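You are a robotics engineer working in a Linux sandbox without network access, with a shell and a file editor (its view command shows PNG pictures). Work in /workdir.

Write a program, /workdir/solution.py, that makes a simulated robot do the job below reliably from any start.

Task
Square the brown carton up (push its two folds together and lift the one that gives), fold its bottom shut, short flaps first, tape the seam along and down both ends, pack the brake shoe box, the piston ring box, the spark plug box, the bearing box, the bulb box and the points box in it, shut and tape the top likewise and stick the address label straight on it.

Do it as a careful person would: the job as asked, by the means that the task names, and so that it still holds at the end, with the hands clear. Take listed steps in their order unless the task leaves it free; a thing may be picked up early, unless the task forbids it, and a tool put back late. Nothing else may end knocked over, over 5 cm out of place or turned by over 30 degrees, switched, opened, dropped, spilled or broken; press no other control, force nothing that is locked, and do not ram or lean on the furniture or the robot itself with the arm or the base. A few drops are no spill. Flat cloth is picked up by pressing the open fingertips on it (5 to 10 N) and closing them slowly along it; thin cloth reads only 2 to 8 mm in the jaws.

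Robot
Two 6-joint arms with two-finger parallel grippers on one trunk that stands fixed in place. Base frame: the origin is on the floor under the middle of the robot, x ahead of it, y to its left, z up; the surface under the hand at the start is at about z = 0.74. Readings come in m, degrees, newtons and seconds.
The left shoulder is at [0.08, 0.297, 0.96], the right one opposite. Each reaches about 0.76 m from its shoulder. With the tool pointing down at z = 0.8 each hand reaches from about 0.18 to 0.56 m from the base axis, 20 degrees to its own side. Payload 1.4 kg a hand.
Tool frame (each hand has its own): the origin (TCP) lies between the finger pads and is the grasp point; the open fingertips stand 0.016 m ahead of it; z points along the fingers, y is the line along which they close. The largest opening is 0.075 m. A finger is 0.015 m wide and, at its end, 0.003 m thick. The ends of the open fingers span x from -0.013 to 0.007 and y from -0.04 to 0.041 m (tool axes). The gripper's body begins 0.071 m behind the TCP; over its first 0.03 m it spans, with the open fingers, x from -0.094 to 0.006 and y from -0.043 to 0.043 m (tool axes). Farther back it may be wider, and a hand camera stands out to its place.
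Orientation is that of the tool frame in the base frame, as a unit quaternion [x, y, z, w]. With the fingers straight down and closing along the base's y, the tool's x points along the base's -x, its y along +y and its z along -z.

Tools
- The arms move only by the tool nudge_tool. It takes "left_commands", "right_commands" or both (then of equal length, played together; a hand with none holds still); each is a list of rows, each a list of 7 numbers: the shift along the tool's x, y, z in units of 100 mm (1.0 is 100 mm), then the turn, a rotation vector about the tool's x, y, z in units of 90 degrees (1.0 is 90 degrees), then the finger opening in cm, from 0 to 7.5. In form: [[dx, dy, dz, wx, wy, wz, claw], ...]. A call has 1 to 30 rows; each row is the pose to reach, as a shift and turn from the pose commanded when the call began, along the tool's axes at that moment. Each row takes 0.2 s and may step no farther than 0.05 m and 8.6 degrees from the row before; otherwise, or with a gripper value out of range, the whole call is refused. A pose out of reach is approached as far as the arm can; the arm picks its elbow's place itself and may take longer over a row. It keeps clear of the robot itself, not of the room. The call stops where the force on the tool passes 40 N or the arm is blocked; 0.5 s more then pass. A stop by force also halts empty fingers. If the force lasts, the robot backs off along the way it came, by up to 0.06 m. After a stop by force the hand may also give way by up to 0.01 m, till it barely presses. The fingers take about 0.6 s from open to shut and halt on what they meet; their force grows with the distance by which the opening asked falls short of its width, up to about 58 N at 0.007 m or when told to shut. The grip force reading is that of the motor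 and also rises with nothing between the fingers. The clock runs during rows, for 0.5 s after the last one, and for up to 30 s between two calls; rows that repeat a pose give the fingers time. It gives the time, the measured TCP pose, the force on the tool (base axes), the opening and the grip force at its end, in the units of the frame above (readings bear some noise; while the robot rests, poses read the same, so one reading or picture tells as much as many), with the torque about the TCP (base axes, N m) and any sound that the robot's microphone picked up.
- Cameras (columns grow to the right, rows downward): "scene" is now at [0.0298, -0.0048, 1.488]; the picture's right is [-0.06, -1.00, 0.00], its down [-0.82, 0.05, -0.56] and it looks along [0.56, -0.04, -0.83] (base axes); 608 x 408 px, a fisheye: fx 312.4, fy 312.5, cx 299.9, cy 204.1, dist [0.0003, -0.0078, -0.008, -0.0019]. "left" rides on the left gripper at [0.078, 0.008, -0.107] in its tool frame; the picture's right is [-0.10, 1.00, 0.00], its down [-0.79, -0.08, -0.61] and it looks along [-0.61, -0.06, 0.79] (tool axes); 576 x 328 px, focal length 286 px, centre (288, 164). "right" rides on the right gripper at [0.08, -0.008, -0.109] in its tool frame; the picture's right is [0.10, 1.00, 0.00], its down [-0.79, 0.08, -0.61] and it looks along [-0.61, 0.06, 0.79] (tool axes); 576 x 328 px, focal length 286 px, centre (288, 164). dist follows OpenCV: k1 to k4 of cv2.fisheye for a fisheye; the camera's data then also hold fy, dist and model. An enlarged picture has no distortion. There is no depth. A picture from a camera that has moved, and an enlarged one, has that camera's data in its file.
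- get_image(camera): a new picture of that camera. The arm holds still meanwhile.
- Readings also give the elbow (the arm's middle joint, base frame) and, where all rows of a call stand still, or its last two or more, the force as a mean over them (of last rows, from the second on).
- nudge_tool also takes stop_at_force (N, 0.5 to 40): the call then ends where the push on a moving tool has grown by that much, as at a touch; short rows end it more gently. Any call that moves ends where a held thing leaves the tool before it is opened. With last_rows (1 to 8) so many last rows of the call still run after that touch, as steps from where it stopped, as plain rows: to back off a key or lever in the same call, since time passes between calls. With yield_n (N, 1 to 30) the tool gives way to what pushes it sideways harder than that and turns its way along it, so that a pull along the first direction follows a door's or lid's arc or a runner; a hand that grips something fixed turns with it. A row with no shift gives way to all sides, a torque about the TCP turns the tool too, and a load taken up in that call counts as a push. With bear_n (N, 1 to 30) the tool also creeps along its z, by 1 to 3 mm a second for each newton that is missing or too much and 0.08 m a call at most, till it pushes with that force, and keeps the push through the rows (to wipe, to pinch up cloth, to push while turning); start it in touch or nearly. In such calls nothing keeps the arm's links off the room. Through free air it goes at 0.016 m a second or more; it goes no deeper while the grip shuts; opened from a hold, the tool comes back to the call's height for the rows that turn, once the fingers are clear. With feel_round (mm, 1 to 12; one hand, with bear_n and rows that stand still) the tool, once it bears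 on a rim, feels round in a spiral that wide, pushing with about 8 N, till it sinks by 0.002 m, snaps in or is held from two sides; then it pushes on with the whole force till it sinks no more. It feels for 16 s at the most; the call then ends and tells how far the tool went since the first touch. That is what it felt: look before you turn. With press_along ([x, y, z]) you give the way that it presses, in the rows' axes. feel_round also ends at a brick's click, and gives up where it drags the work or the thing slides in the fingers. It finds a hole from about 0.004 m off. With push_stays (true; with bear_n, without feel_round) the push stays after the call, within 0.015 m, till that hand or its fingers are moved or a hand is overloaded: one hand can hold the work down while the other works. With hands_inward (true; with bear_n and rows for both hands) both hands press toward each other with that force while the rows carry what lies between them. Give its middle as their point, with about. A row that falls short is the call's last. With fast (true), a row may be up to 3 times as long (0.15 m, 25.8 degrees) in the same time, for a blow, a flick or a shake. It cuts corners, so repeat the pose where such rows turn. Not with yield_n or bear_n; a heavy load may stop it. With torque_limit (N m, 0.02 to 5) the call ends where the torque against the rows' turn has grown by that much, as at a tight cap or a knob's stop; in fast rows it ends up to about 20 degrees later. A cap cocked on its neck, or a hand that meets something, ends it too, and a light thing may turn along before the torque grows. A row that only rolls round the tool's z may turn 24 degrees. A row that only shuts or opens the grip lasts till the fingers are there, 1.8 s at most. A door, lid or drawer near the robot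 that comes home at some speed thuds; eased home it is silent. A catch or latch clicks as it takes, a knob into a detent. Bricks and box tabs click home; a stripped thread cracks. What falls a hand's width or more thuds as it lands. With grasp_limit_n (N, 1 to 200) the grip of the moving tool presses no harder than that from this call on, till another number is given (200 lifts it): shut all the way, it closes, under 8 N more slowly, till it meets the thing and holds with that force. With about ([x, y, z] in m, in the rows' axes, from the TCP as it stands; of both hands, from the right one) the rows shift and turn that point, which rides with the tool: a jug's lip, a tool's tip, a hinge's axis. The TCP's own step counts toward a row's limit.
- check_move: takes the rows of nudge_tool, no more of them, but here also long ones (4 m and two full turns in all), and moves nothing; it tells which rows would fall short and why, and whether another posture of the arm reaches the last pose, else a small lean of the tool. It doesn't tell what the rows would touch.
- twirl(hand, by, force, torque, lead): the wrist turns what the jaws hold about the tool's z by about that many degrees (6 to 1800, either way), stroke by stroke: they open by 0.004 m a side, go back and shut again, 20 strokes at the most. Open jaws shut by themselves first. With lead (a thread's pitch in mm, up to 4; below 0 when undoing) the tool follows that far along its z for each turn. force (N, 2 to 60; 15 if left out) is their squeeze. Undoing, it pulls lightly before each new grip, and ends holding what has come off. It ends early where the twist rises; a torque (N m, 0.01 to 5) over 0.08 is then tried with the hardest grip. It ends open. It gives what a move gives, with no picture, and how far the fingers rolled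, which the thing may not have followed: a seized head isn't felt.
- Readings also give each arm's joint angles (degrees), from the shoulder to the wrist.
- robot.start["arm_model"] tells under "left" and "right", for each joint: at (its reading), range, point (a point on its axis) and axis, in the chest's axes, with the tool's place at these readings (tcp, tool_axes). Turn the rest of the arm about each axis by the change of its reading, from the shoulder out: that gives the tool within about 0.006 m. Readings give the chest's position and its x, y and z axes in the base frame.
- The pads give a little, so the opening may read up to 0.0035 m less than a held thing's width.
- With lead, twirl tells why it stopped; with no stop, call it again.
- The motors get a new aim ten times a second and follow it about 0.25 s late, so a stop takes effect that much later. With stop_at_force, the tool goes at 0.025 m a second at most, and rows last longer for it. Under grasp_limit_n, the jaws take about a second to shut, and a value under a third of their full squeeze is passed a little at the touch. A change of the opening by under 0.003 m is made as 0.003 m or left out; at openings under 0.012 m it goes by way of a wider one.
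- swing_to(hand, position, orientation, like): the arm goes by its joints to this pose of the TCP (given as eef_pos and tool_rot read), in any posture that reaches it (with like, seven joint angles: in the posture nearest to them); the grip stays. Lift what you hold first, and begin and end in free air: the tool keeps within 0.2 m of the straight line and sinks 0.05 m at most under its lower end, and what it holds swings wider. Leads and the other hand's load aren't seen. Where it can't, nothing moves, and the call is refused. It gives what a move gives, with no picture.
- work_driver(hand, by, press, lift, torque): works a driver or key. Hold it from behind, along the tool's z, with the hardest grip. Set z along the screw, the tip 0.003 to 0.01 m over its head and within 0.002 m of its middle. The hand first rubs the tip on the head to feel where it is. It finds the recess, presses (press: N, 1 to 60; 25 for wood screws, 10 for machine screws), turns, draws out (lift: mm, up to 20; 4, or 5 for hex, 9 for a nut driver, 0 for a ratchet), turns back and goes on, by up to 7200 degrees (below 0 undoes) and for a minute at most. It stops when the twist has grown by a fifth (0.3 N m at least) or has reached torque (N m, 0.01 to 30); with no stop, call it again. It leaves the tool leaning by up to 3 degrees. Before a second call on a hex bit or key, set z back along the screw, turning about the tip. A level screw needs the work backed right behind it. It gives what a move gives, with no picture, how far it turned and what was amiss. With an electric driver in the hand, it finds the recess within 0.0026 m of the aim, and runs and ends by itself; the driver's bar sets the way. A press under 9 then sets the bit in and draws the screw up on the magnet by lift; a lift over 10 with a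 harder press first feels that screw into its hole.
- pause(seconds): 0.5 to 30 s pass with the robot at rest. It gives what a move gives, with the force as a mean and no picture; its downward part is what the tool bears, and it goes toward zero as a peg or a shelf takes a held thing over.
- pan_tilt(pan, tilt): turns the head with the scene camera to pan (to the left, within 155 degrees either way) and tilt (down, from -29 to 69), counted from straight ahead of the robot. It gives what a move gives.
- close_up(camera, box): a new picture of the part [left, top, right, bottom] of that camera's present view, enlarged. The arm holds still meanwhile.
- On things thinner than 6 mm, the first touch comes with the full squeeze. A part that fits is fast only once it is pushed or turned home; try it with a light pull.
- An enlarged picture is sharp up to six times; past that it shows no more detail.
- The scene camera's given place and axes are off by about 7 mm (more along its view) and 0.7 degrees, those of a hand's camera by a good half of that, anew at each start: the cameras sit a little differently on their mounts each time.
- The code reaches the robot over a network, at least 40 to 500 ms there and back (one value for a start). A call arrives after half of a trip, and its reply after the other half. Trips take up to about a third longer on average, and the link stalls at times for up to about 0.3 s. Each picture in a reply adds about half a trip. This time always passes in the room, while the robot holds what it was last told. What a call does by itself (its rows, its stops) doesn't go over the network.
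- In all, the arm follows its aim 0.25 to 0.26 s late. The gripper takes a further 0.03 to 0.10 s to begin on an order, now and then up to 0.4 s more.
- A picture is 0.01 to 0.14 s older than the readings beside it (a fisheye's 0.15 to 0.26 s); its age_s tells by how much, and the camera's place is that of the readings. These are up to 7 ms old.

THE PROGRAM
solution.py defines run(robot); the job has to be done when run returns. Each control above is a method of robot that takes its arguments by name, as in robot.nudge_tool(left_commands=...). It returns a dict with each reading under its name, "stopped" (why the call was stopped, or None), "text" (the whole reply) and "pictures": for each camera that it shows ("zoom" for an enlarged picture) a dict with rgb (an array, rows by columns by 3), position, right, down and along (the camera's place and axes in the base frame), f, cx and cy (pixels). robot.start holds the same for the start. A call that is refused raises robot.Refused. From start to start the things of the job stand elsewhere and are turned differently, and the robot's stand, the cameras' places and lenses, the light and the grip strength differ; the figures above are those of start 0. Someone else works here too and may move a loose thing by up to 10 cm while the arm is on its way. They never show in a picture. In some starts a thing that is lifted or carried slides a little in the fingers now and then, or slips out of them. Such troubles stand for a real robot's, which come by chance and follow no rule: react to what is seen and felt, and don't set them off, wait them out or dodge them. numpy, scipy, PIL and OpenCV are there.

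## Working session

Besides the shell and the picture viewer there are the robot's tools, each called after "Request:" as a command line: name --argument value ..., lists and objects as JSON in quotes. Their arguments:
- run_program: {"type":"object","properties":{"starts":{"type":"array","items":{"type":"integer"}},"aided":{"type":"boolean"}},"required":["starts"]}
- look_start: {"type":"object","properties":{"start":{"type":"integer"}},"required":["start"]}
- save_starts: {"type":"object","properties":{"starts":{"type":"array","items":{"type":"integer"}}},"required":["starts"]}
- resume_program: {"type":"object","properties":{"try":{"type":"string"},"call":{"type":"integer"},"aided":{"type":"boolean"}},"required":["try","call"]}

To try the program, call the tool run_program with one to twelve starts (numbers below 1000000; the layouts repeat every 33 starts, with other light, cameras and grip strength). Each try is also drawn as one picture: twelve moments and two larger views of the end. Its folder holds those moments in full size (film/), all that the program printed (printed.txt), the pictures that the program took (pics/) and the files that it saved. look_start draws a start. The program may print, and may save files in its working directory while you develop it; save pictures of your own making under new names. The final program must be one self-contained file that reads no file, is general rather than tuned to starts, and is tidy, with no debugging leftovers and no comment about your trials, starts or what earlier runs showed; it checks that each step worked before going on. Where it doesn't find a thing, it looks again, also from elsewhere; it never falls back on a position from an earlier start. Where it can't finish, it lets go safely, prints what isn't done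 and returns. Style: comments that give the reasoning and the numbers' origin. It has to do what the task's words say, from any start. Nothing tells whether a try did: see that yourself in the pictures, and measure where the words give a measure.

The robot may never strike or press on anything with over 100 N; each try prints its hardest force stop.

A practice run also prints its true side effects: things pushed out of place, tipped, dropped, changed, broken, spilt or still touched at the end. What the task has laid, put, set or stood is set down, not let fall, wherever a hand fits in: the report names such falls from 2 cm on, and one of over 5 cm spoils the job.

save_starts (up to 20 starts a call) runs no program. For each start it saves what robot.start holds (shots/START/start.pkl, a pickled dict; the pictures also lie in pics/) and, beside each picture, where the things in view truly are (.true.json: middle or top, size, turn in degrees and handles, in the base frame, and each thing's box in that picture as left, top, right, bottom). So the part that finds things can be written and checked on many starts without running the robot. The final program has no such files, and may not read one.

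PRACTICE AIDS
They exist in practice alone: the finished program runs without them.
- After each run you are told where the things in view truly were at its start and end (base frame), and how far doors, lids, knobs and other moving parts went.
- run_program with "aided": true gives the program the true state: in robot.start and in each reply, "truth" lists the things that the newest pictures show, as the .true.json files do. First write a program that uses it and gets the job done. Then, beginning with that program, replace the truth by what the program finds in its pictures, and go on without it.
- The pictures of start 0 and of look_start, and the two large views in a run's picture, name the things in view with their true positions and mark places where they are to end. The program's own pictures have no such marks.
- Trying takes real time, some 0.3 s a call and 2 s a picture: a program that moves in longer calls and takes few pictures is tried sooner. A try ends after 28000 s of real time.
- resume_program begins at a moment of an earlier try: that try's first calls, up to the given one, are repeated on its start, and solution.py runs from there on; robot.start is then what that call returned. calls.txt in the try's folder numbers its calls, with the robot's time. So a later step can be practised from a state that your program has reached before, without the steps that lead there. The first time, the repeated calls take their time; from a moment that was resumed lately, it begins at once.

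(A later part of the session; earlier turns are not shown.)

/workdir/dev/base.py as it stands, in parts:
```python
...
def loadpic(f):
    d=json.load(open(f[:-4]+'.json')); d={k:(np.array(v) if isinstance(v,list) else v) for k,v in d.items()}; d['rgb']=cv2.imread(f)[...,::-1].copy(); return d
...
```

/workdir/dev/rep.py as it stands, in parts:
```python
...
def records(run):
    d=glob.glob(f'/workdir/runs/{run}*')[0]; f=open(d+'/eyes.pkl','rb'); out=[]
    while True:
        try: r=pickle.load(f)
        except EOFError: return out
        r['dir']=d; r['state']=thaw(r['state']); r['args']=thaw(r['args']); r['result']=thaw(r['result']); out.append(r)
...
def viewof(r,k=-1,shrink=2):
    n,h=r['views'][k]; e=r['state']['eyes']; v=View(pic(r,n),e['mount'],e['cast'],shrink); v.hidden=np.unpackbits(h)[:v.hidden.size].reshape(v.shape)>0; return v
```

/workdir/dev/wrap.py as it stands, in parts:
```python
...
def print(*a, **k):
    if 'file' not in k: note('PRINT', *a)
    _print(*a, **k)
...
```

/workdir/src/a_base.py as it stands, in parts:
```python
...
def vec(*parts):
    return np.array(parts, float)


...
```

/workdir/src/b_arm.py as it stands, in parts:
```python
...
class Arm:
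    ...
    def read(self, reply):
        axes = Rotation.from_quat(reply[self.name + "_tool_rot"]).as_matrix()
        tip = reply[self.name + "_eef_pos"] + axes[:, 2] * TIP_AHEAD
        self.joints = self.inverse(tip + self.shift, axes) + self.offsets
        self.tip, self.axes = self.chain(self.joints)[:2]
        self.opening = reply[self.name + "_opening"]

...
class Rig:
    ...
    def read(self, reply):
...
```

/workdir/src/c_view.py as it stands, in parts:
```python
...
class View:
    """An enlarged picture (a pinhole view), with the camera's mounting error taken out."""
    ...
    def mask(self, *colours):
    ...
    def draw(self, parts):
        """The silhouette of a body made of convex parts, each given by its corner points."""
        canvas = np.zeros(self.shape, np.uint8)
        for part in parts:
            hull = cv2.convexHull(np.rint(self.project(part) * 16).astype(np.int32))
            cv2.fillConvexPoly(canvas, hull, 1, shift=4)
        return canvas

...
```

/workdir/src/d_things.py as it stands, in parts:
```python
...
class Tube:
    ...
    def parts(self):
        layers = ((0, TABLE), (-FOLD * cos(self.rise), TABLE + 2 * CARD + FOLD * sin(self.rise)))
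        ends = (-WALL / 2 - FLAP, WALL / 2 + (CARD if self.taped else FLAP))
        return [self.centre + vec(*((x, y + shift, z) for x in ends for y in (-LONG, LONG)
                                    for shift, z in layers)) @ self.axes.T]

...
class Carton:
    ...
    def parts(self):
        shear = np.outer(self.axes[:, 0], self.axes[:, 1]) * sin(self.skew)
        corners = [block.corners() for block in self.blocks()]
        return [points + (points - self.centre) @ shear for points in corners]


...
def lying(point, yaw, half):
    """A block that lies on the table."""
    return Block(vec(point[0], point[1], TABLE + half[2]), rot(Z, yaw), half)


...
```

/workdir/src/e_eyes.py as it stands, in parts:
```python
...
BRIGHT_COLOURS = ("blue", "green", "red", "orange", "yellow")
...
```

Request:
run_program --starts '[36,37,41,47,48,52,33,42]' --aided true

```text
start 36: the program ran to its end; ended at 1518 s after 822 calls; force stops 0; side effects: none; picture: runs/112_start36/film.png
truly, at the start (base frame, m): brake shoe box middle [0.549, 0.357, 0.758], turned 19.0 degrees; brown carton inside top [0.33, -0.066, 0.818], turned -84.0 degrees; piston ring box middle [0.587, -0.079, 0.749], turned -34.0 degrees; spark plug box middle [0.572, 0.099, 0.753], turned 75.0 degrees; bearing box middle [0.323, 0.129, 0.751], turned -61.0 degrees; bulb box middle [0.381, 0.272, 0.759], turned 143.0 degrees; points box middle [0.636, 0.175, 0.752], turned -84.0 degrees; address label middle [0.489, -0.538, 0.815], turned -86.0 degrees; brown carton back wall middle [0.389, -0.211, 0.751], turned to 178.0 degrees (shut 90.0, open 0.0); steel plate middle [0.393, 0.54, 0.753], turned -80.0 degrees; brown carton back bottom flap middle [0.301, -0.22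, 0.751], turned to 0.0 degrees (shut 90.0, open 0.0); brown carton back top flap middle [0.478, -0.202, 0.751], turned to 0.0 degrees (shut 90.0, open 0.0); brown carton front bottom flap middle [0.286, -0.07, 0.742], turned to 0.0 degrees (shut 90.0, open 0.0); plate rest middle [0.468, 0.54, 0.746], turned -90.0 degrees; brown carton left wall middle [0.371, -0.027, 0.748], turned to 2.0 degrees (shut 90.0, open 0.0); brown carton left bottom flap middle [0.286, -0.035, 0.748], turned to 0.0 degrees (shut 90.0, open 0.0)
truly, at the end (base frame, m): brown carton middle [0.367, 0.073, 0.792], turned 49.0 degrees; brake shoe box middle [0.451, 0.039, 0.764], turned 139.0 degrees; spark plug box middle [0.491, 0.073, 0.76], turned 129.0 degrees; bulb box middle [0.428, -0.01, 0.765], turned -44.0 degrees; points box middle [0.401, -0.063, 0.759], turned 139.0 degrees; address label middle [0.447, 0.014, 0.845], turned -41.0 degrees; red tape gun middle [0.453, -0.393, 0.769], turned 7.0 degrees; brown carton left top flap middle [0.377, -0.03, 0.839], turned to 90.7 degrees (shut 90.0, open 0.0); steel plate middle [0.393, 0.54, 0.753], turned -80.0 degrees; plate rest middle [0.468, 0.54, 0.746], turned -90.0 degrees; steel plate middle [0.543, 0.54, 0.753], turned -60.0 degrees; brown carton back top flap middle [0.458, 0.001, 0.843], turned to 90.2 degrees (shut 90.0, open 0.0); label feeder middle [0.515, -0.536, 0.777], turned -86.0 degrees
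truly, parts that move: brown carton back wall turns from 90 (shut) to 0 (open) degrees: 178 at the start, 45 to 178 on the way, 92.5 at the end; brown carton back bottom flap turns from 90 (shut) to 0 (open) degrees: 0 at the start, -1.6 to 90.4 on the way, 90 at the end; brown carton back top flap turns from 90 (shut) to 0 (open) degrees: 0 at the start, 0 to 90.4 on the way, 90.2 at the end; brown carton front bottom flap turns from 90 (shut) to 0 (open) degrees: 0 at the start, -0.8 to 90.4 on the way, 90 at the end; brown carton left wall turns from 90 (shut) to 0 (open) degrees: 2 at the start, 2 to 135 on the way, 87.5 at the end; brown carton left bottom flap turns from 90 (shut) to 0 (open) degrees: 0 at the start, 0 to 156.4 on the way, 89.7 at the end; brown carton left top flap turns from 90 (shut) to 0 (open) degrees: 0 at the start, 0 to 152.4 on the way, 90.7 at the end; brown carton front top flap turns from 90 (shut) to 0 (open) degrees: 0 at the start, -0.6 to 90.4 on the way, 90.2 at the end
the spark plug box has moved; trying again
Done.
calls 822 t 1518.2 real 1449

start 37: the program ran to its end; ended at 1736 s after 814 calls; force stops 1, the hardest at 40 N; side effects: none; picture: runs/112_start37/film.png
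truly, at the start (base frame, m): brake shoe box middle [0.725, 0.493, 0.758], turned 98.0 degrees; brown carton inside top [0.483, 0.155, 0.818], turned -90.0 degrees; piston ring box middle [0.717, 0.002, 0.749], turned 22.0 degrees; spark plug box middle [0.578, 0.334, 0.753], turned 83.0 degrees; bearing box middle [0.688, 0.346, 0.751], turned -96.0 degrees; bulb box middle [0.42, 0.503, 0.759], turned -20.0 degrees; points box middle [0.414, 0.425, 0.752], turned 125.0 degrees; address label middle [0.643, -0.325, 0.815], turned -90.0 degrees; brown carton left bottom flap middle [0.443, 0.19, 0.748], turned to 0.0 degrees (shut 90.0, open 0.0); brown carton back bottom flap middle [0.439, 0.005, 0.751], turned to 0.0 degrees (shut 90.0, open 0.0); brown carton front bottom flap middle [0.439, 0.155, 0.742], turned to 0.0 degrees (shut 90.0, open 0.0); brown carton right bottom flap middle [0.443, -0.03, 0.744], turned to -0.0 degrees (shut 90.0, open 0.0); brown carton left wall middle [0.528, 0.19, 0.748], turned to 2.0 degrees (shut 90.0, open 0.0); brown carton back wall middle [0.528, 0.005, 0.751], turned to 178.0 degrees (shut 90.0, open 0.0); brown carton left top flap middle [0.613, 0.19, 0.748], turned to 0.0 degrees (shut 90.0, open 0.0); brown carton front top flap middle [0.617, 0.155, 0.742], turned to 0.0 degrees (shut 90.0, open 0.0)
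truly, at the end (base frame, m): brown carton middle [0.422, -0.038, 0.866], turned -28.0 degrees; brake shoe box middle [0.725, 0.493, 0.758], turned 98.0 degrees; brown carton inside top [0.458, 0.029, 0.911], turned -28.0 degrees; piston ring box middle [0.717, 0.002, 0.749], turned 22.0 degrees; spark plug box middle [0.523, 0.479, 0.753], turned 13.0 degrees; bearing box middle [0.688, 0.346, 0.751], turned -96.0 degrees; bulb box middle [0.42, 0.503, 0.759], turned -20.0 degrees; points box middle [0.414, 0.425, 0.752], turned 125.0 degrees; address label middle [0.643, -0.325, 0.815], turned -90.0 degrees; red tape gun middle [0.497, -0.268, 0.769], turned -58.0 degrees; brown carton front bottom flap middle [0.44, -0.005, 0.917], turned to 90.3 degrees (shut 90.0, open 0.0); brown carton right bottom flap middle [0.519, -0.005, 0.911], turned to 92.6 degrees (shut 90.0, open 0.0); label feeder middle [0.669, -0.325, 0.777], turned -90.0 degrees; brown carton back bottom flap middle [0.47, 0.067, 0.917], turned to 90.4 degrees (shut 90.0, open 0.0); brown carton back wall middle [0.488, 0.1, 0.866], turned to 87.6 degrees (shut 90.0, open 0.0); brown carton left bottom flap middle [0.391, 0.067, 0.91], turned to 95.0 degrees (shut 90.0, open 0.0)
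truly, parts that move: brown carton left bottom flap turns from 90 (shut) to 0 (open) degrees: 0 at the start, -0.2 to 159.5 on the way, 95 at the end; brown carton back bottom flap turns from 90 (shut) to 0 (open) degrees: 0 at the start, -3.9 to 90.5 on the way, 90.4 at the end; brown carton front bottom flap turns from 90 (shut) to 0 (open) degrees: 0 at the start, -2.3 to 90.6 on the way, 90.3 at the end; brown carton right bottom flap turns from 90 (shut) to 0 (open) degrees: -0 at the start, -0 to 155.9 on the way, 92.6 at the end; brown carton left wall turns from 90 (shut) to 0 (open) degrees: 2 at the start, 2 to 135 on the way, 92.4 at the end; brown carton back wall turns from 90 (shut) to 0 (open) degrees: 178 at the start, 45 to 178 on the way, 87.6 at the end; brown carton left top flap turns from 90 (shut) to 0 (open) degrees: 0 at the start, -0.1 to 0 on the way, -0 at the end; brown carton front top flap turns from 90 (shut) to 0 (open) degrees: 0 at the start, -0.3 to 0.8 on the way, 0.6 at the end
the carton is not square; trying again
stopped in row 9 (left hand): the force on the tool passed its limit at 40 N (the readings are from after the stop); the commanded pose is now the measured one; trying again
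the carton has moved; trying again
the tape gun is not in the hand; trying again
the tape gun is not in the hand; trying again
the tape has not been laid in one piece; trying again
Stopped: the tape has not been laid in one piece. Not done: taping the bottom, laying the carton down, standing it upright, packing the boxes, folding the short top flaps, folding the long top flaps, taping the top, sticking on the label, putting the tape gun back
calls 814 t 1736.3 real 1706

start 41: the program ran to its end; ended at 373 s after 218 calls; force stops 4, the hardest at 44 N; side effects: none; picture: runs/112_start41/film.png
truly, at the start (base frame, m): brown carton middle [0.445, 0.079, 0.742], turned -88.0 degrees; brake shoe box middle [0.523, 0.505, 0.758], turned -1.0 degrees; brown carton inside top [0.4, 0.078, 0.818], turned -88.0 degrees; piston ring box middle [0.511, 0.292, 0.749], turned 1.0 degrees; spark plug box middle [0.622, 0.344, 0.753], turned 174.0 degrees; bearing box middle [0.477, 0.373, 0.751], turned -106.0 degrees; bulb box middle [0.373, 0.276, 0.759], turned -134.0 degrees; points box middle [0.264, 0.286, 0.752], turned -51.0 degrees; address label middle [0.454, -0.393, 0.815], turned -81.0 degrees; brown carton back bottom flap middle [0.362, -0.074, 0.751], turned to 0.0 degrees (shut 90.0, open 0.0); brown carton front bottom flap middle [0.356, 0.076, 0.742], turned to 0.0 degrees (shut 90.0, open 0.0); brown carton left bottom flap middle [0.359, 0.111, 0.748], turned to 0.0 degrees (shut 90.0, open 0.0); brown carton back wall middle [0.451, -0.07, 0.751], turned to 178.0 degrees (shut 90.0, open 0.0); brown carton left wall middle [0.444, 0.114, 0.748], turned to 2.0 degrees (shut 90.0, open 0.0); red tape gun middle [0.418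, -0.249, 0.769], turned 1.0 degrees; brown carton back top flap middle [0.54, -0.067, 0.751], turned to 0.0 degrees (shut 90.0, open 0.0)
truly, at the end (base frame, m): brown carton middle [0.445, 0.079, 0.742], turned -88.0 degrees; brake shoe box middle [0.523, 0.505, 0.758], turned -1.0 degrees; brown carton inside top [0.4, 0.078, 0.818], turned -88.0 degrees; piston ring box middle [0.511, 0.292, 0.749], turned 1.0 degrees; spark plug box middle [0.622, 0.344, 0.753], turned 174.0 degrees; bearing box middle [0.477, 0.373, 0.751], turned -106.0 degrees; bulb box middle [0.373, 0.276, 0.759], turned -134.0 degrees; points box middle [0.264, 0.286, 0.752], turned -51.0 degrees; address label middle [0.454, -0.393, 0.815], turned -81.0 degrees; label feeder middle [0.48, -0.389, 0.777], turned -81.0 degrees; red tape gun middle [0.418, -0.249, 0.769], turned 1.0 degrees; carton leaflet middle [0.694, -0.058, 0.873], turned -92.0 degrees; brown carton back wall middle [0.451, -0.07, 0.751], turned to 178.0 degrees (shut 90.0, open 0.0)
truly, parts that move: brown carton back bottom flap turns from 90 (shut) to 0 (open) degrees: 0 at the start, 0 to 0 on the way, 0 at the end; brown carton front bottom flap turns from 90 (shut) to 0 (open) degrees: 0 at the start, 0 to 0 on the way, 0 at the end; brown carton left bottom flap turns from 90 (shut) to 0 (open) degrees: 0 at the start, 0 to 0 on the way, 0 at the end; brown carton back wall turns from 90 (shut) to 0 (open) degrees: 178 at the start, 178 to 178 on the way, 178 at the end; brown carton left wall turns from 90 (shut) to 0 (open) degrees: 2 at the start, 2 to 2 on the way, 2 at the end; brown carton back top flap turns from 90 (shut) to 0 (open) degrees: 0 at the start, 0 to 0 on the way, 0 at the end; brown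 carton left top flap turns from 90 (shut) to 0 (open) degrees: 0 at the start, 0 to 0 on the way, 0 at the end; brown carton front top flap turns from 90 (shut) to 0 (open) degrees: 0 at the start, 0 to 0 on the way, 0 at the end
stopped in row 9 (right hand): the force on the tool passed its limit at 42 N (the readings are from after the stop); the commanded pose is now the measured one; trying again
stopped in row 9 (right hand): the force on the tool passed its limit at 43 N (the readings are from after the stop); the commanded pose is now the measured one; trying again
stopped in row 10 (right hand): the force on the tool passed its limit at 44 N (the readings are from after the stop); the commanded pose is now the measured one; trying again
Stopped: stopped in row 9 (right hand): the force on the tool passed its limit at 43 N (the readings are from after the stop); the commanded pose is now the measured one. Not done: looking over the table, making room, squaring the carton, standing it on its top, folding the short bottom flaps, folding the long bottom flaps, taping the bottom, laying the carton down, standing it upright, packing the boxes, folding the short top flaps, folding the long top flaps, taping the top, sticking on the label, putting the tape gun back
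calls 218 t 372.6 real 256

start 47: the program ran to its end; ended at 1950 s after 996 calls; force stops 0; side effects: none; picture: runs/112_start47/film.png
truly, at the start (base frame, m): brown carton middle [0.383, 0.077, 0.742], turned -77.0 degrees; brake shoe box middle [0.527, 0.4, 0.758], turned 1.0 degrees; brown carton inside top [0.339, 0.067, 0.818], turned -77.0 degrees; piston ring box middle [0.52, 0.306, 0.749], turned 87.0 degrees; spark plug box middle [0.401, 0.445, 0.753], turned -42.0 degrees; bearing box middle [0.609, 0.11, 0.751], turned 81.0 degrees; bulb box middle [0.339, 0.272, 0.759], turned 37.0 degrees; points box middle [0.701, 0.329, 0.752], turned -59.0 degrees; address label middle [0.456, -0.399, 0.815], turned -85.0 degrees; label feeder middle [0.482, -0.397, 0.777], turned -85.0 degrees; brown carton left wall middle [0.375, 0.111, 0.748], turned to 2.0 degrees (shut 90.0, open 0.0); brown carton left bottom flap middle [0.292, 0.092, 0.748], turned to 0.0 degrees (shut 90.0, open 0.0); brown carton left top flap middle [0.458, 0.13, 0.748], turned to 0.0 degrees (shut 90.0, open 0.0); brown carton front bottom flap middle [0.296, 0.057, 0.742], turned to 0.0 degrees (shut 90.0, open 0.0); red tape gun middle [0.49, -0.223, 0.769], turned 7.0 degrees; brown carton front top flap middle [0.47, 0.097, 0.742], turned to 0.0 degrees (shut 90.0, open 0.0)
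truly, at the end (base frame, m): brown carton middle [0.366, 0.073, 0.792], turned 49.0 degrees; brake shoe box middle [0.455, 0.038, 0.764], turned 140.0 degrees; brown carton inside top [0.424, 0.023, 0.748], turned 49.0 degrees; piston ring box middle [0.443, 0.006, 0.814], turned 140.0 degrees; spark plug box middle [0.492, 0.071, 0.76], turned 130.0 degrees; bearing box middle [0.447, 0.004, 0.794], turned -129.0 degrees; bulb box middle [0.428, -0.009, 0.765], turned 139.0 degrees; points box middle [0.398, -0.053, 0.759], turned 138.0 degrees; address label middle [0.458, -0.4, 0.815], turned -84.0 degrees; label feeder middle [0.482, -0.397, 0.777], turned -86.0 degrees; red tape gun middle [0.324, -0.262, 0.769], turned -71.0 degrees; brown carton left top flap middle [0.376, -0.029, 0.838], turned to 91.0 degrees (shut 90.0, open 0.0); brown carton back top flap middle [0.457, 0.002, 0.843], turned to 90.2 degrees (shut 90.0, open 0.0); brown carton left wall middle [0.352, -0.059, 0.792], turned to 87.4 degrees (shut 90.0, open 0.0); brown carton back wall middle [0.486, -0.023, 0.792], turned to 92.6 degrees (shut 90.0, open 0.0)
truly, parts that move: brown carton left wall turns from 90 (shut) to 0 (open) degrees: 2 at the start, 2 to 135 on the way, 87.4 at the end; brown carton left bottom flap turns from 90 (shut) to 0 (open) degrees: 0 at the start, -0.1 to 156.2 on the way, 89.7 at the end; brown carton left top flap turns from 90 (shut) to 0 (open) degrees: 0 at the start, 0 to 152.4 on the way, 91 at the end; brown carton front bottom flap turns from 90 (shut) to 0 (open) degrees: 0 at the start, -2.5 to 90.4 on the way, 90 at the end; brown carton front top flap turns from 90 (shut) to 0 (open) degrees: 0 at the start, -0.4 to 90.3 on the way, 90.3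 at the end; brown carton right wall turns from 90 (shut) to 0 (open) degrees: 2 at the start, 2 to 135 on the way, 87.4 at the end; brown carton right bottom flap turns from 90 (shut) to 0 (open) degrees: -0 at the start, -0 to 157 on the way, 89.7 at the end; brown carton back top flap turns from 90 (shut) to 0 (open) degrees: 0 at the start, -0.3 to 90.4 on the way, 90.2 at the end
the carton is not square; trying again
a pose was out of reach; trying again
a pose was out of reach; trying again
a pose was out of reach; trying again
Stopped: the label can't be taken without its feeder. Not done: sticking on the label, putting the tape gun back
calls 996 t 1949.5 real 1696

start 48: the program ran to its end; ended at 69 s after 58 calls; force stops 0; side effects: none; picture: runs/112_start48/film.png
truly, at the start (base frame, m): brown carton middle [0.426, 0.153, 0.742], turned -75.0 degrees; brake shoe box middle [0.557, 0.459, 0.758], turned 180.0 degrees; brown carton inside top [0.383, 0.142, 0.818], turned -75.0 degrees; piston ring box middle [0.523, 0.353, 0.749], turned 65.0 degrees; spark plug box middle [0.441, 0.538, 0.753], turned 25.0 degrees; bearing box middle [0.311, 0.493, 0.751], turned 51.0 degrees; bulb box middle [0.247, 0.301, 0.759], turned -62.0 degrees; points box middle [0.427, 0.383, 0.752], turned -93.0 degrees; address label middle [0.563, -0.333, 0.815], turned -107.0 degrees; brown carton front bottom flap middle [0.34, 0.13, 0.742], turned to 0.0 degrees (shut 90.0, open 0.0); brown carton left bottom flap middle [0.335, 0.165, 0.748], turned to 0.0 degrees (shut 90.0, open 0.0); brown carton back bottom flap middle [0.38, -0.015, 0.751], turned to 0.0 degrees (shut 90.0, open 0.0); brown carton left wall middle [0.417, 0.187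, 0.748], turned to 2.0 degrees (shut 90.0, open 0.0); brown carton back wall middle [0.465, 0.009, 0.751], turned to 178.0 degrees (shut 90.0, open 0.0); brown carton left top flap middle [0.499, 0.209, 0.748], turned to 0.0 degrees (shut 90.0, open 0.0); brown carton front top flap middle [0.512, 0.177, 0.742], turned to 0.0 degrees (shut 90.0, open 0.0)
truly, at the end (base frame, m): brown carton middle [0.426, 0.153, 0.742], turned -75.0 degrees; brake shoe box middle [0.557, 0.459, 0.758], turned 180.0 degrees; brown carton inside top [0.383, 0.142, 0.818], turned -75.0 degrees; piston ring box middle [0.523, 0.353, 0.749], turned 65.0 degrees; spark plug box middle [0.441, 0.538, 0.753], turned 25.0 degrees; bearing box middle [0.311, 0.493, 0.751], turned 51.0 degrees; bulb box middle [0.247, 0.301, 0.759], turned -62.0 degrees; points box middle [0.427, 0.383, 0.752], turned -93.0 degrees; address label middle [0.563, -0.333, 0.815], turned -107.0 degrees; label feeder middle [0.588, -0.34, 0.777], turned -107.0 degrees; red tape gun middle [0.438, -0.179, 0.769], turned 0.0 degrees
truly, parts that move: brown carton front bottom flap turns from 90 (shut) to 0 (open) degrees: 0 at the start, 0 to 0 on the way, 0 at the end; brown carton left bottom flap turns from 90 (shut) to 0 (open) degrees: 0 at the start, 0 to 0 on the way, 0 at the end; brown carton back bottom flap turns from 90 (shut) to 0 (open) degrees: 0 at the start, 0 to 0 on the way, 0 at the end; brown carton left wall turns from 90 (shut) to 0 (open) degrees: 2 at the start, 2 to 2 on the way, 2 at the end; brown carton back wall turns from 90 (shut) to 0 (open) degrees: 178 at the start, 178 to 178 on the way, 178 at the end; brown carton left top flap turns from 90 (shut) to 0 (open) degrees: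 0 at the start, 0 to 0 on the way, 0 at the end; brown carton front top flap turns from 90 (shut) to 0 (open) degrees: 0 at the start, 0 to 0 on the way, 0 at the end
the carton is not to be seen; trying again
the carton is not to be seen; trying again
the carton is not to be seen; trying again
Stopped: the carton is not to be seen. Not done: looking over the table, making room, squaring the carton, standing it on its top, folding the short bottom flaps, folding the long bottom flaps, taping the bottom, laying the carton down, standing it upright, packing the boxes, folding the short top flaps, folding the long top flaps, taping the top, sticking on the label, putting the tape gun back
calls 58 t 68.9 real 51

start 52: the program ran to its end; ended at 1715 s after 830 calls; force stops 0; side effects: none; picture: runs/112_start52/film.png
truly, at the start (base frame, m): brown carton middle [0.399, 0.054, 0.742], turned -74.0 degrees; brake shoe box middle [0.324, 0.484, 0.758], turned -91.0 degrees; brown carton inside top [0.356, 0.042, 0.818], turned -74.0 degrees; piston ring box middle [0.346, 0.249, 0.749], turned -127.0 degrees; spark plug box middle [0.462, 0.333, 0.753], turned -139.0 degrees; bearing box middle [0.646, 0.318, 0.751], turned 66.0 degrees; bulb box middle [0.256, 0.397, 0.759], turned 94.0 degrees; points box middle [0.563, 0.23, 0.752], turned 142.0 degrees; brown carton front bottom flap middle [0.313, 0.03, 0.742], turned to 0.0 degrees (shut 90.0, open 0.0); brown carton left bottom flap middle [0.308, 0.065, 0.748], turned to 0.0 degrees (shut 90.0, open 0.0); brown carton back bottom flap middle [0.353, -0.114, 0.751], turned to 0.0 degrees (shut 90.0, open 0.0); brown carton left wall middle [0.389, 0.088, 0.748], turned to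 2.0 degrees (shut 90.0, open 0.0); brown carton back wall middle [0.439, -0.091, 0.751], turned to 178.0 degrees (shut 90.0, open 0.0); brown carton left top flap middle [0.471, 0.11, 0.748], turned to 0.0 degrees (shut 90.0, open 0.0); brown carton front top flap middle [0.484, 0.078, 0.742], turned to 0.0 degrees (shut 90.0, open 0.0); brown carton back top flap middle [0.524, -0.067, 0.751], turned to 0.0 degrees (shut 90.0, open 0.0)
truly, at the end (base frame, m): brown carton middle [0.476, 0.08, 0.792], turned -88.0 degrees; brake shoe box middle [0.389, 0.049, 0.765], turned -173.0 degrees; brown carton inside top [0.4, 0.078, 0.748], turned -88.0 degrees; piston ring box middle [0.393, 0.391, 0.749], turned -75.0 degrees; spark plug box middle [0.391, -0.001, 0.76], turned 176.0 degrees; bearing box middle [0.646, 0.318, 0.751], turned 66.0 degrees; bulb box middle [0.256, 0.397, 0.759], turned 94.0 degrees; points box middle [0.374, 0.154, 0.76], turned -172.0 degrees; address label middle [0.512, -0.449, 0.815], turned -94.0 degrees; brown carton left top flap middle [0.396, 0.188, 0.877], turned to 0.3 degrees (shut 90.0, open 0.0); brown carton right top flap middle [0.403, -0.035, 0.877], turned to 0.0 degrees (shut 90.0, open 0.0); label feeder middle [0.538, -0.451, 0.777], turned -94.0 degrees; brown carton front top flap middle [0.476, 0.08, 0.881], turned to 0.0 degrees (shut 90.0, open 0.0); brown carton left wall middle [0.396, 0.188, 0.792], turned to 88.8 degrees (shut 90.0, open 0.0); red tape gun middle [0.291, -0.272, 0.769], turned -78.0 degrees; brown carton back top flap middle [0.323, 0.073, 0.881], turned to 0.4 degrees (shut 90.0, open 0.0)
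truly, parts that move: brown carton front bottom flap turns from 90 (shut) to 0 (open) degrees: 0 at the start, -2 to 90.6 on the way, 90.3 at the end; brown carton left bottom flap turns from 90 (shut) to 0 (open) degrees: 0 at the start, 0 to 160 on the way, 91.4 at the end; brown carton back bottom flap turns from 90 (shut) to 0 (open) degrees: 0 at the start, -4.6 to 90.6 on the way, 90.4 at the end; brown carton left wall turns from 90 (shut) to 0 (open) degrees: 2 at the start, 2 to 135 on the way, 88.8 at the end; brown carton back wall turns from 90 (shut) to 0 (open) degrees: 178 at the start, 45 to 178 on the way, 91.2 at the end; brown carton left top flap turns from 90 (shut) to 0 (open) degrees: 0 at the start, 0 to 0.3 on the way, 0.3 at the end; brown carton front top flap turns from 90 (shut) to 0 (open) degrees: 0 at the start, -0.4 to 1.2 on the way, 0 at the end; brown carton back top flap turns from 90 (shut) to 0 (open) degrees: 0 at the start, 0 to 2.1 on the way, 0.4 at the end
the bulb box is not in the hand; trying again
stopped in row 6 (right hand): the held thing left the tool; the commanded pose is now the measured one; trying again
a pose was out of reach; trying again
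the tape does not hold the flaps; trying again
the bulb box can't be got at; trying again
the bulb box can't be got at; trying again
the bulb box can't be got at; trying again
the bulb box can't be got at; trying again
the bulb box can't be got at; trying again
the bulb box can't be got at; trying again
the bulb box can't be got at; trying again
the bulb box can't be got at; trying again
the bulb box can't be got at; trying again
the bulb box can't be got at; trying again
the bulb box can't be got at; trying again
the bulb box can't be got at; trying again
the bulb box can't be got at; trying again
the bulb box can't be got at; trying again
the bulb box can't be got at; trying again
Stopped: the bulb box can't be got at. Not done: packing the boxes, folding the short top flaps, folding the long top flaps, taping the top, sticking on the label, putting the tape gun back
calls 830 t 1714.8 real 1545

start 33: the program ran to its end; ended at 1987 s after 978 calls; force stops 0; side effects: none; picture: runs/112_start33/film.png
truly, at the start (base frame, m): brown carton middle [0.344, 0.078, 0.742], turned -83.0 degrees; brake shoe box middle [0.569, 0.407, 0.758], turned 79.0 degrees; brown carton inside top [0.299, 0.073, 0.818], turned -83.0 degrees; piston ring box middle [0.601, 0.225, 0.749], turned -52.0 degrees; spark plug box middle [0.479, 0.257, 0.753], turned 71.0 degrees; bearing box middle [0.683, 0.36, 0.751], turned 177.0 degrees; bulb box middle [0.35, 0.361, 0.759], turned -169.0 degrees; points box middle [0.346, 0.254, 0.752], turned 110.0 degrees; address label middle [0.535, -0.438, 0.815], turned -96.0 degrees; brown carton back bottom flap middle [0.273, -0.081, 0.751], turned to 0.0 degrees (shut 90.0, open 0.0); brown carton back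 wall middle [0.361, -0.071, 0.751], turned to 178.0 degrees (shut 90.0, open 0.0); brown carton front bottom flap middle [0.255, 0.068, 0.742], turned to 0.0 degrees (shut 90.0, open 0.0); brown carton left bottom flap middle [0.255, 0.103, 0.748], turned to 0.0 degrees (shut 90.0, open 0.0); brown carton left wall middle [0.339, 0.113, 0.748], turned to 2.0 degrees (shut 90.0, open 0.0); brown carton back top flap middle [0.449, -0.06, 0.751], turned to 0.0 degrees (shut 90.0, open 0.0); brown carton front top flap middle [0.432, 0.088, 0.742], turned to 0.0 degrees (shut 90.0, open 0.0)
truly, at the end (base frame, m): brown carton middle [0.397, 0.098, 0.792], turned 27.0 degrees; brake shoe box middle [0.466, 0.039, 0.764], turned 120.0 degrees; brown carton inside top [0.433, 0.03, 0.748], turned 27.0 degrees; piston ring box middle [0.453, 0.003, 0.814], turned -150.0 degrees; spark plug box middle [0.521, 0.049, 0.76], turned 109.0 degrees; bearing box middle [0.45, 0.005, 0.794], turned -60.0 degrees; bulb box middle [0.428, -0.001, 0.765], turned -61.0 degrees; points box middle [0.382, -0.036, 0.759], turned -54.0 degrees; address label middle [0.543, -0.446, 0.815], turned -107.0 degrees; label feeder middle [0.561, -0.441, 0.777], turned -97.0 degrees; red tape gun middle [0.316, -0.323, 0.769], turned -90.0 degrees; brown carton back top flap middle [0.456, -0.002, 0.843], turned to 90.2 degrees (shut 90.0, open 0.0); brown carton back wall middle [0.474, -0.035, 0.792], turned to 92.5 degrees (shut 90.0, open 0.0); brown carton left top flap middle [0.37, -0.001, 0.839], turned to 90.8 degrees (shut 90.0, open 0.0)
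truly, parts that move: brown carton back bottom flap turns from 90 (shut) to 0 (open) degrees: 0 at the start, -6 to 90.4 on the way, 90 at the end; brown carton back wall turns from 90 (shut) to 0 (open) degrees: 178 at the start, 45 to 178 on the way, 92.5 at the end; brown carton front bottom flap turns from 90 (shut) to 0 (open) degrees: 0 at the start, -0.9 to 90.3 on the way, 90 at the end; brown carton left bottom flap turns from 90 (shut) to 0 (open) degrees: 0 at the start, 0 to 152.3 on the way, 89.7 at the end; brown carton left wall turns from 90 (shut) to 0 (open) degrees: 2 at the start, 2 to 135 on the way, 87.5 at the end; brown carton back top flap turns from 90 (shut) to 0 (open) degrees: 0 at the start, -1.4 to 90.4 on the way, 90.2 at the end; brown carton front top flap turns from 90 (shut) to 0 (open) degrees: 0 at the start, -0.6 to 90.4 on the way, 90.3 at the end; brown carton left top flap turns from 90 (shut) to 0 (open) degrees: 0 at the start, -0.2 to 152.4 on the way, 90.8 at the end
stopped in row 7 (left hand): the held thing left the tool; the commanded pose is now the measured one; trying again
the label has stayed on its feeder; trying again
the label has stayed on its feeder; trying again
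the label has stayed on its feeder; trying again
Stopped: the label has stayed on its feeder. Not done: sticking on the label, putting the tape gun back
calls 978 t 1986.7 real 1707

start 42: the program ran to its end; ended at 931 s after 492 calls; force stops 0; side effects: none; picture: runs/112_start42/film.png
truly, at the start (base frame, m): brown carton middle [0.432, 0.143, 0.742], turned -69.0 degrees; brake shoe box middle [0.592, 0.459, 0.758], turned -88.0 degrees; brown carton inside top [0.391, 0.127, 0.818], turned -69.0 degrees; piston ring box middle [0.586, 0.282, 0.749], turned 24.0 degrees; spark plug box middle [0.509, 0.54, 0.753], turned 89.0 degrees; bearing box middle [0.486, 0.364, 0.751], turned 3.0 degrees; bulb box middle [0.354, 0.503, 0.759], turned -145.0 degrees; points box middle [0.419, 0.347, 0.752], turned -83.0 degrees; address label middle [0.604, -0.384, 0.815], turned -83.0 degrees; brown carton back bottom flap middle [0.403, -0.029, 0.751], turned to 0.0 degrees (shut 90.0, open 0.0); brown carton front bottom flap middle [0.349, 0.111, 0.742], turned to 0.0 degrees (shut 90.0, open 0.0); brown carton left bottom flap middle [0.34, 0.145, 0.748], turned to 0.0 degrees (shut 90.0, open 0.0); brown carton back wall middle [0.486, 0.003, 0.751], turned to 178.0 degrees (shut 90.0, open 0.0); brown carton left wall middle [0.42, 0.176, 0.748], turned to 2.0 degrees (shut 90.0, open 0.0); brown carton left top flap middle [0.499, 0.206, 0.748], turned to 0.0 degrees (shut 90.0, open 0.0); brown carton front top flap middle [0.515, 0.175, 0.742], turned to 0.0 degrees (shut 90.0, open 0.0)
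truly, at the end (base frame, m): brown carton middle [0.384, -0.048, 0.866], turned -25.0 degrees; brake shoe box middle [0.592, 0.459, 0.758], turned -88.0 degrees; piston ring box middle [0.277, 0.402, 0.749], turned -66.0 degrees; spark plug box middle [0.509, 0.54, 0.753], turned 89.0 degrees; bearing box middle [0.439, 0.469, 0.751], turned 31.0 degrees; bulb box middle [0.354, 0.503, 0.759], turned -145.0 degrees; points box middle [0.377, 0.391, 0.752], turned 16.0 degrees; address label middle [0.604, -0.384, 0.815], turned -83.0 degrees; brown carton front bottom flap middle [0.396, -0.021, 0.941], turned to 51.6 degrees (shut 90.0, open 0.0); brown carton right bottom flap middle [0.486, -0.01, 0.911], turned to 93.1 degrees (shut 90.0, open 0.0); brown carton back bottom flap middle [0.441, 0.063, 0.941], turned to 50.7 degrees (shut 90.0, open 0.0); red tape gun middle [0.324, -0.27, 0.769], turned -68.0 degrees; label feeder middle [0.63, -0.381, 0.777], turned -83.0 degrees; brown carton back wall middle [0.453, 0.089, 0.866], turned to 91.8 degrees (shut 90.0, open 0.0); brown carton left bottom flap middle [0.351, 0.051, 0.913], turned to 90.6 degrees (shut 90.0, open 0.0)
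truly, parts that move: brown carton back bottom flap turns from 90 (shut) to 0 (open) degrees: 0 at the start, -3.5 to 89.3 on the way, 50.7 at the end; brown carton front bottom flap turns from 90 (shut) to 0 (open) degrees: 0 at the start, -1 to 90.3 on the way, 51.6 at the end; brown carton left bottom flap turns from 90 (shut) to 0 (open) degrees: 0 at the start, -0.1 to 152.7 on the way, 90.6 at the end; brown carton back wall turns from 90 (shut) to 0 (open) degrees: 178 at the start, 45 to 178 on the way, 91.8 at the end; brown carton left wall turns from 90 (shut) to 0 (open) degrees: 2 at the start, 2 to 135 on the way, 88.2 at the end; brown carton left top flap turns from 90 (shut) to 0 (open) degrees: 0 at the start, -0.1 to 0.1 on the way, 0 at the end; brown carton front top flap turns from 90 (shut) to 0 (open) degrees: 0 at the start, -0.6 to 0.4 on the way, -0.6 at the end; brown carton back top flap turns from 90 (shut) to 0 (open) degrees: 0 at the start, 0 to 0.9 on the way, 0.7 at the end
the carton is not to be seen; trying again
the carton is not to be seen; trying again
the carton is not to be seen; trying again
Stopped: the carton is not to be seen. Not done: taping the bottom, laying the carton down, standing it upright, packing the boxes, folding the short top flaps, folding the long top flaps, taping the top, sticking on the label, putting the tape gun back
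calls 492 t 930.5 real 749
```

```bash
cd /workdir; cat dev/rep.py; cat dev/ov.py; dev/l 112_start48 0 16 | cut -c1-150; ls runs/112_start48 | head -12 | tr '\n' ' '; echo; grep -n "PRINT" runs/112_start42/log.txt | head -1;  ls runs/112_start42 | grep "o4[5-9]" | tr '\n' ' '; cat src/c_view.py | sed -n 1,75p
```

```text
"""replay of recorded vision calls"""
exec(open('/workdir/dev/base.py').read())
def thaw(o):
    if isinstance(o, tuple) and o[0] == '@': return globals()[o[1]](**thaw(o[2]))
    if isinstance(o, dict): return {k: thaw(v) for k, v in o.items()}
    if isinstance(o, list): return [thaw(v) for v in o]
    return o
def records(run):
    d=glob.glob(f'/workdir/runs/{run}*')[0]; f=open(d+'/eyes.pkl','rb'); out=[]
    while True:
        try: r=pickle.load(f)
        except EOFError: return out
        r['dir']=d; r['state']=thaw(r['state']); r['args']=thaw(r['args']); r['result']=thaw(r['result']); out.append(r)
@lru_cache
def sums(d): return {int(cv2.imread(f).sum()):f for f in glob.glob(d+'/pics/*zoom*.png')}
def pic(r,n): return loadpic(sums(r['dir'])[n] if n>1e5 else sorted(glob.glob(r['dir']+'/pics/*zoom*.png'))[-1])
def viewof(r,k=-1,shrink=2):
    n,h=r['views'][k]; e=r['state']['eyes']; v=View(pic(r,n),e['mount'],e['cast'],shrink); v.hidden=np.unpackbits(h)[:v.hidden.size].reshape(v.shape)>0; return v
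"""ov.py run n1 n2..: overlays side by side"""
import cv2,numpy as np,glob,sys
d=glob.glob('/workdir/runs/%s*'%sys.argv[1])[0]; ims=[]
for n in sys.argv[2:]:
    f=glob.glob(d+'/o%03d_*'%int(n)) if n.isdigit() else glob.glob(d+'/'+n)
    im=cv2.imread(f[0]); ims.append(cv2.resize(im,(int(440*im.shape[1]/im.shape[0]),440)))
rows=[np.hstack(ims[i:i+3]) for i in range(0,len(ims),3)]; W=max(r.shape[1] for r in rows)
cv2.imwrite('/workdir/v/m.png',np.vstack([np.pad(r,((0,0),(0,W-r.shape[1]),(0,0))) for r in rows]))
 0 0.0 ===== 0 looking over the table real 0
 12 15.2 PRINT the carton is not to be seen; trying again
 13 17.4 l [0.476 0.411 1.141] e[0 0 0] r0 o75.1 r [0.495 -0.299 1.139] e[0 0 0] r0 o75.1 
 16 21.4 ===== 0 looking over the table real 16
calls.txt ck00.pkl eyes.pkl film film.png log.txt pics printed.txt solution.py 
330:379  740.2 PRINT the carton is not to be seen; trying again
o459_carton.jpg o460_gun.jpg o462_gun.jpg o464_gun.jpg o472_carton.jpg o476_carton.jpg o480_carton.jpg # --------------------------------------------------------------------------------------- pictures

# Colours are told apart by log(R/G) and log(G/B), which shade and exposure leave alone. These are
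# the ranges (low, high) of the two, measured with the carton's colour balanced to CARD_COLOUR.
CARD_COLOUR, WOOD_COLOUR = vec(0.2, 0.36), vec(0.18, 0.2)
COLOURS = {
    "card": ((0.12, 0.28), (0.28, 0.46)),
    "wood": ((0.1, 0.27), (0.1, 0.28)),
    "grey": ((-0.12, 0.1), (-0.11, 0.17)),
    "blue": ((-3, -0.03), (-3, -0.14)),
    "green": ((-3, -0.14), (0.04, 3)),
    "red": ((0.36, 4), (-0.3, 0.25)),
    "orange": ((0.28, 1.2), (0.27, 4)),
    "yellow": ((-0.1, 0.28), (0.48, 4)),
}


class View:
    """An enlarged picture (a pinhole view), with the camera's mounting error taken out."""

    def __init__(self, picture, mount, cast, shrink=2):
        rgb = cv2.resize(picture["rgb"], None, fx=1 / shrink, fy=1 / shrink,
                         interpolation=cv2.INTER_AREA)
        logs = np.log(cv2.GaussianBlur(rgb.astype(np.float32), (0, 0), 0.7) + 4)
        self.chroma = logs[..., :2] - logs[..., 1:] - cast
        self.light = logs.mean(-1)
        self.glare = rgb[..., 0] > 243  # the red is cut off there, and with it log(R/G)
        self.shape = self.light.shape
        self.focal = picture["f"] / shrink
        self.middle = vec(picture["cx"], picture["cy"]) / shrink - 0.5
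        self.hidden = np.zeros(self.shape, bool)
        self.picture = picture
        self.remount(mount)

    def remount(self, mount):
        """mount: the camera's shift (3 numbers) and turn (3 more) from where it is said to be."""
        given = np.column_stack([self.picture[axis] for axis in ("right", "down", "along")])
        self.position = self.picture["position"] + given @ mount[:3]
        self.axes = given @ turned(mount[3:])

    def project(self, points):
        d = (points - self.position) @ self.axes
        return self.middle + self.focal * d[..., :2] / np.maximum(d[..., 2:], 0.05)

    def locate(self, pixels, height):
        """The points at that height which these pixels show."""
        flat = (pixels - self.middle) / self.focal
        rays = flat @ self.axes[:, :2].T + self.axes[:, 2]
        return self.position + rays * (height - self.position[2]) / rays[..., 2:]

    def scale(self, points):
        """Pixels per metre at these points."""
        return self.focal / np.maximum((points - self.position) @ self.axes[:, 2], 0.05)

    def brush(self, point, size):
        return np.ones((round(size * self.scale(point)) | 1,) * 2, np.uint8)

    def mask(self, *colours):
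        found = np.zeros(self.shape, bool)
        for colour in colours:
            low, high = np.transpose(COLOURS[colour])
            found |= ((self.chroma > low) & (self.chroma < high)).all(-1)
            if colour == "card":
                found |= self.glare & (self.chroma[..., 1] > 0.2) & (self.chroma[..., 1] < high[1])
        return found

    def table_light(self):
        wood = self.light[self.mask("wood")]
        return np.median(wood if len(wood) else self.light)

    def draw(self, parts):
        """The silhouette of a body made of convex parts, each given by its corner points."""
        canvas = np.zeros(self.shape, np.uint8)
        for part in parts:
            hull = cv2.convexHull(np.rint(self.project(part) * 16).astype(np.int32))
```

```bash
cd /workdir; sed -n 75,127p src/c_view.py; ls runs/112_start48/pics | grep zoom | grep png | head -2; dev/l 112_start42 366 380 | cut -c1-130; python dev/ov.py 112_start42 371 ../112_start48/pics/$(ls runs/112_start48/pics | grep zoom | grep png | head -1)
```

```text
            hull = cv2.convexHull(np.rint(self.project(part) * 16).astype(np.int32))
            cv2.fillConvexPoly(canvas, hull, 1, shift=4)
        return canvas

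    def cover(self, spheres, margin):
        """The pixels that these spheres, grown by a margin, may hide."""
        canvas = np.zeros(self.shape, np.uint8)
        radii = (spheres[:, 3] + margin) * self.scale(spheres[:, :3])
        for pixel, radius in zip(self.project(spheres[:, :3]), radii):
            cv2.circle(canvas, np.rint(pixel).astype(int).tolist(), int(radius), 1, -1)
        return canvas > 0

    def sample(self, image, points):
        """The values of a map of this view at a grid of points."""
        return cv2.remap(image.astype(np.float32), self.project(points).astype(np.float32), None,
                         cv2.INTER_NEAREST)

    def patches(self, mask, least, most=np.inf):
        """The pixels of each patch of a mask whose area on the table is within these bounds."""
        _, labels = cv2.connectedComponents(mask.astype(np.uint8))
        patches = [np.argwhere(labels == k)[:, ::-1]
                   for k in np.flatnonzero(np.bincount(labels.ravel()) > 30) if k]
        return [patch for patch in patches
                if least < len(patch) / self.scale(self.locate(patch.mean(0), TABLE))**2 < most]

    def fit(self, weights, parts, start, scales, prior=0.0, finest=0.04):
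        """Parameters for which the silhouette of parts(parameters) gathers the most weight.

        A pattern search that tries each parameter alone and in pairs, so as not to stall on a
        ridge. With prior, straying from the start costs that share of the area per scale squared.
        """
        weights = weights.astype(np.float32)
        start, scales = np.asarray(start, float), np.asarray(scales, float)
        cost = np.asarray(prior) * self.draw(parts(start)).sum()

        def score(p):
            canvas = self.draw(parts(p))
            gathered = cv2.mean(weights, canvas)[0] * cv2.countNonZero(canvas)
            return gathered - (cost * ((p - start) / scales)**2).sum()

        single = np.eye(len(start))
        pairs = [a + sign * b for i, a in enumerate(single[:3]) for b in single[i + 1:]
                 for sign in (-1, 1)]
        best, value, size = start, score(start), 1.0
        while size > finest:
            before = value
            for direction, sign in product([*single, *pairs], (-1, 1)):
                while (tried := score(trial := best + sign * size * direction * scales)) > value:
                    best, value = trial, tried
            size *= 1 if value > before + 0.002 * abs(before) else 0.5
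        return best, value


005_zoom.png
008_zoom.png
366 723.3 r [0.291 -0.249 0.747] e[0 -1 -1] r1 o21.8 
367 725.4 r [0.322 -0.442 0.84] e[-4 -5 -3] r1 o21.8 
367 725.4 > lay_tape
369 725.4 carton None T[0.416 0.021 0.866] y65 t90
373 729.9 carton None T[0.416 0.021 0.866] y65 t90
377 735.1 carton None T[0.416 0.021 0.866] y65 t90
379 740.2 PRINT the carton is not to be seen; trying again
380 741.9 l [0.482 0.414 1.131] e[0 0 0] r0 r [0.322 -0.442 0.84] e[0 0 0] r0 o21.8 Traceback (most recent call last):
  File "/workdir/dev/ov.py", line 6, in <module>
    im=cv2.imread(f[0]); ims.append(cv2.resize(im,(int(440*im.shape[1]/im.shape[0]),440)))
                  ~^^^
IndexError: list index out of range
```

View /workdir/v/m.png

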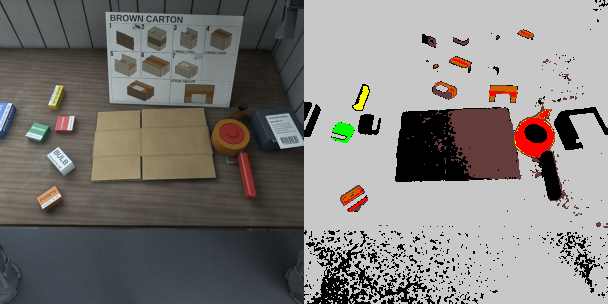

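```bash
cd /workdir; python dev/ov.py 112_start42 369 ../112_start48/pics/005_zoom.png
```

```text
(no output)
```

View /workdir/v/m.png

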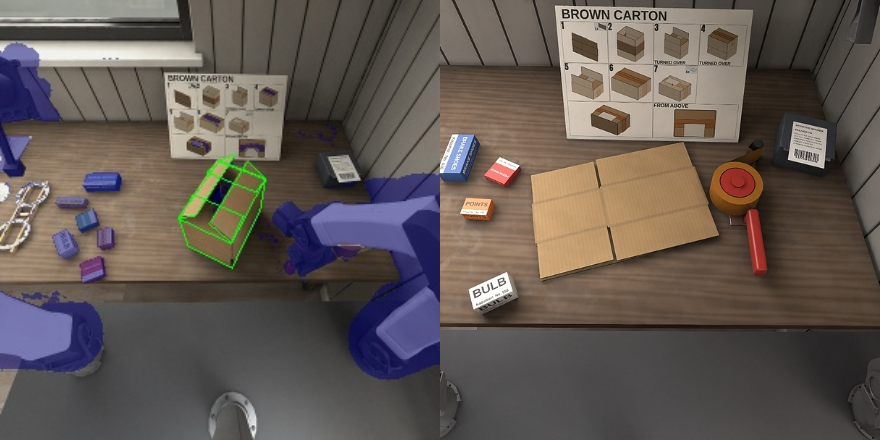

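```bash
cd /workdir/dev; cat > s_.py <<'EOF'
exec(open('rep.py').read())
def stats(picture,tr=None):
    v=View(picture,np.zeros(6),np.zeros(2))
    table = v.draw(lying((0.48, 0.08), 0, vec(0.12, 0.34, 0)).parts()) > 0
    return v,table
v,table=stats(loadpic('/workdir/runs/112_start48/pics/005_zoom.png'))
print('p40',np.percentile(v.chroma[table],40,axis=0))
for n,(x0,y0,x1,y1) in dict(card=(80,130,170,160),wood=(60,195,200,215),wood2=(0,70,60,90)).items():
    print(n,np.median(v.chroma[y0:y1,x0:x1].reshape(-1,2),0),np.median(v.light[y0:y1,x0:x1]))
R=[r for r in records('112_start42') if r['name']=='carton' and r['result'] is None] if 'name' in records('112_start42')[0] else None
print(records('112_start42')[0].keys())
r=R[0]; v=viewof(r,0)
print(r['state']['eyes']['cast'])
im=cv2.resize(v.picture['rgb'],v.shape[::-1])[...,::-1]; m=np.zeros_like(im); m[v.mask('card')]=(60,120,200); m[v.mask('wood')]=(40,40,90); m[v.mask(*BRIGHT_COLOURS)]=(0,255,255); m[v.hidden]|=np.uint8([160,0,0])
cv2.imwrite('/workdir/v/m.png',cv2.resize(np.hstack([im,m]),None,fx=1.5,fy=1.5))
EOF
python s_.py
```

```text
p40 [0.217 0.29 ]
card [0.221 0.34 ] 4.9458466
wood [0.194 0.185] 4.525215
wood2 [0.188 0.18 ] 4.7235937
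dict_keys(['n', 'name', 'args', 'result', 'views', 'state', 'truth', 'dir'])
[-0.002 -0.023]
```

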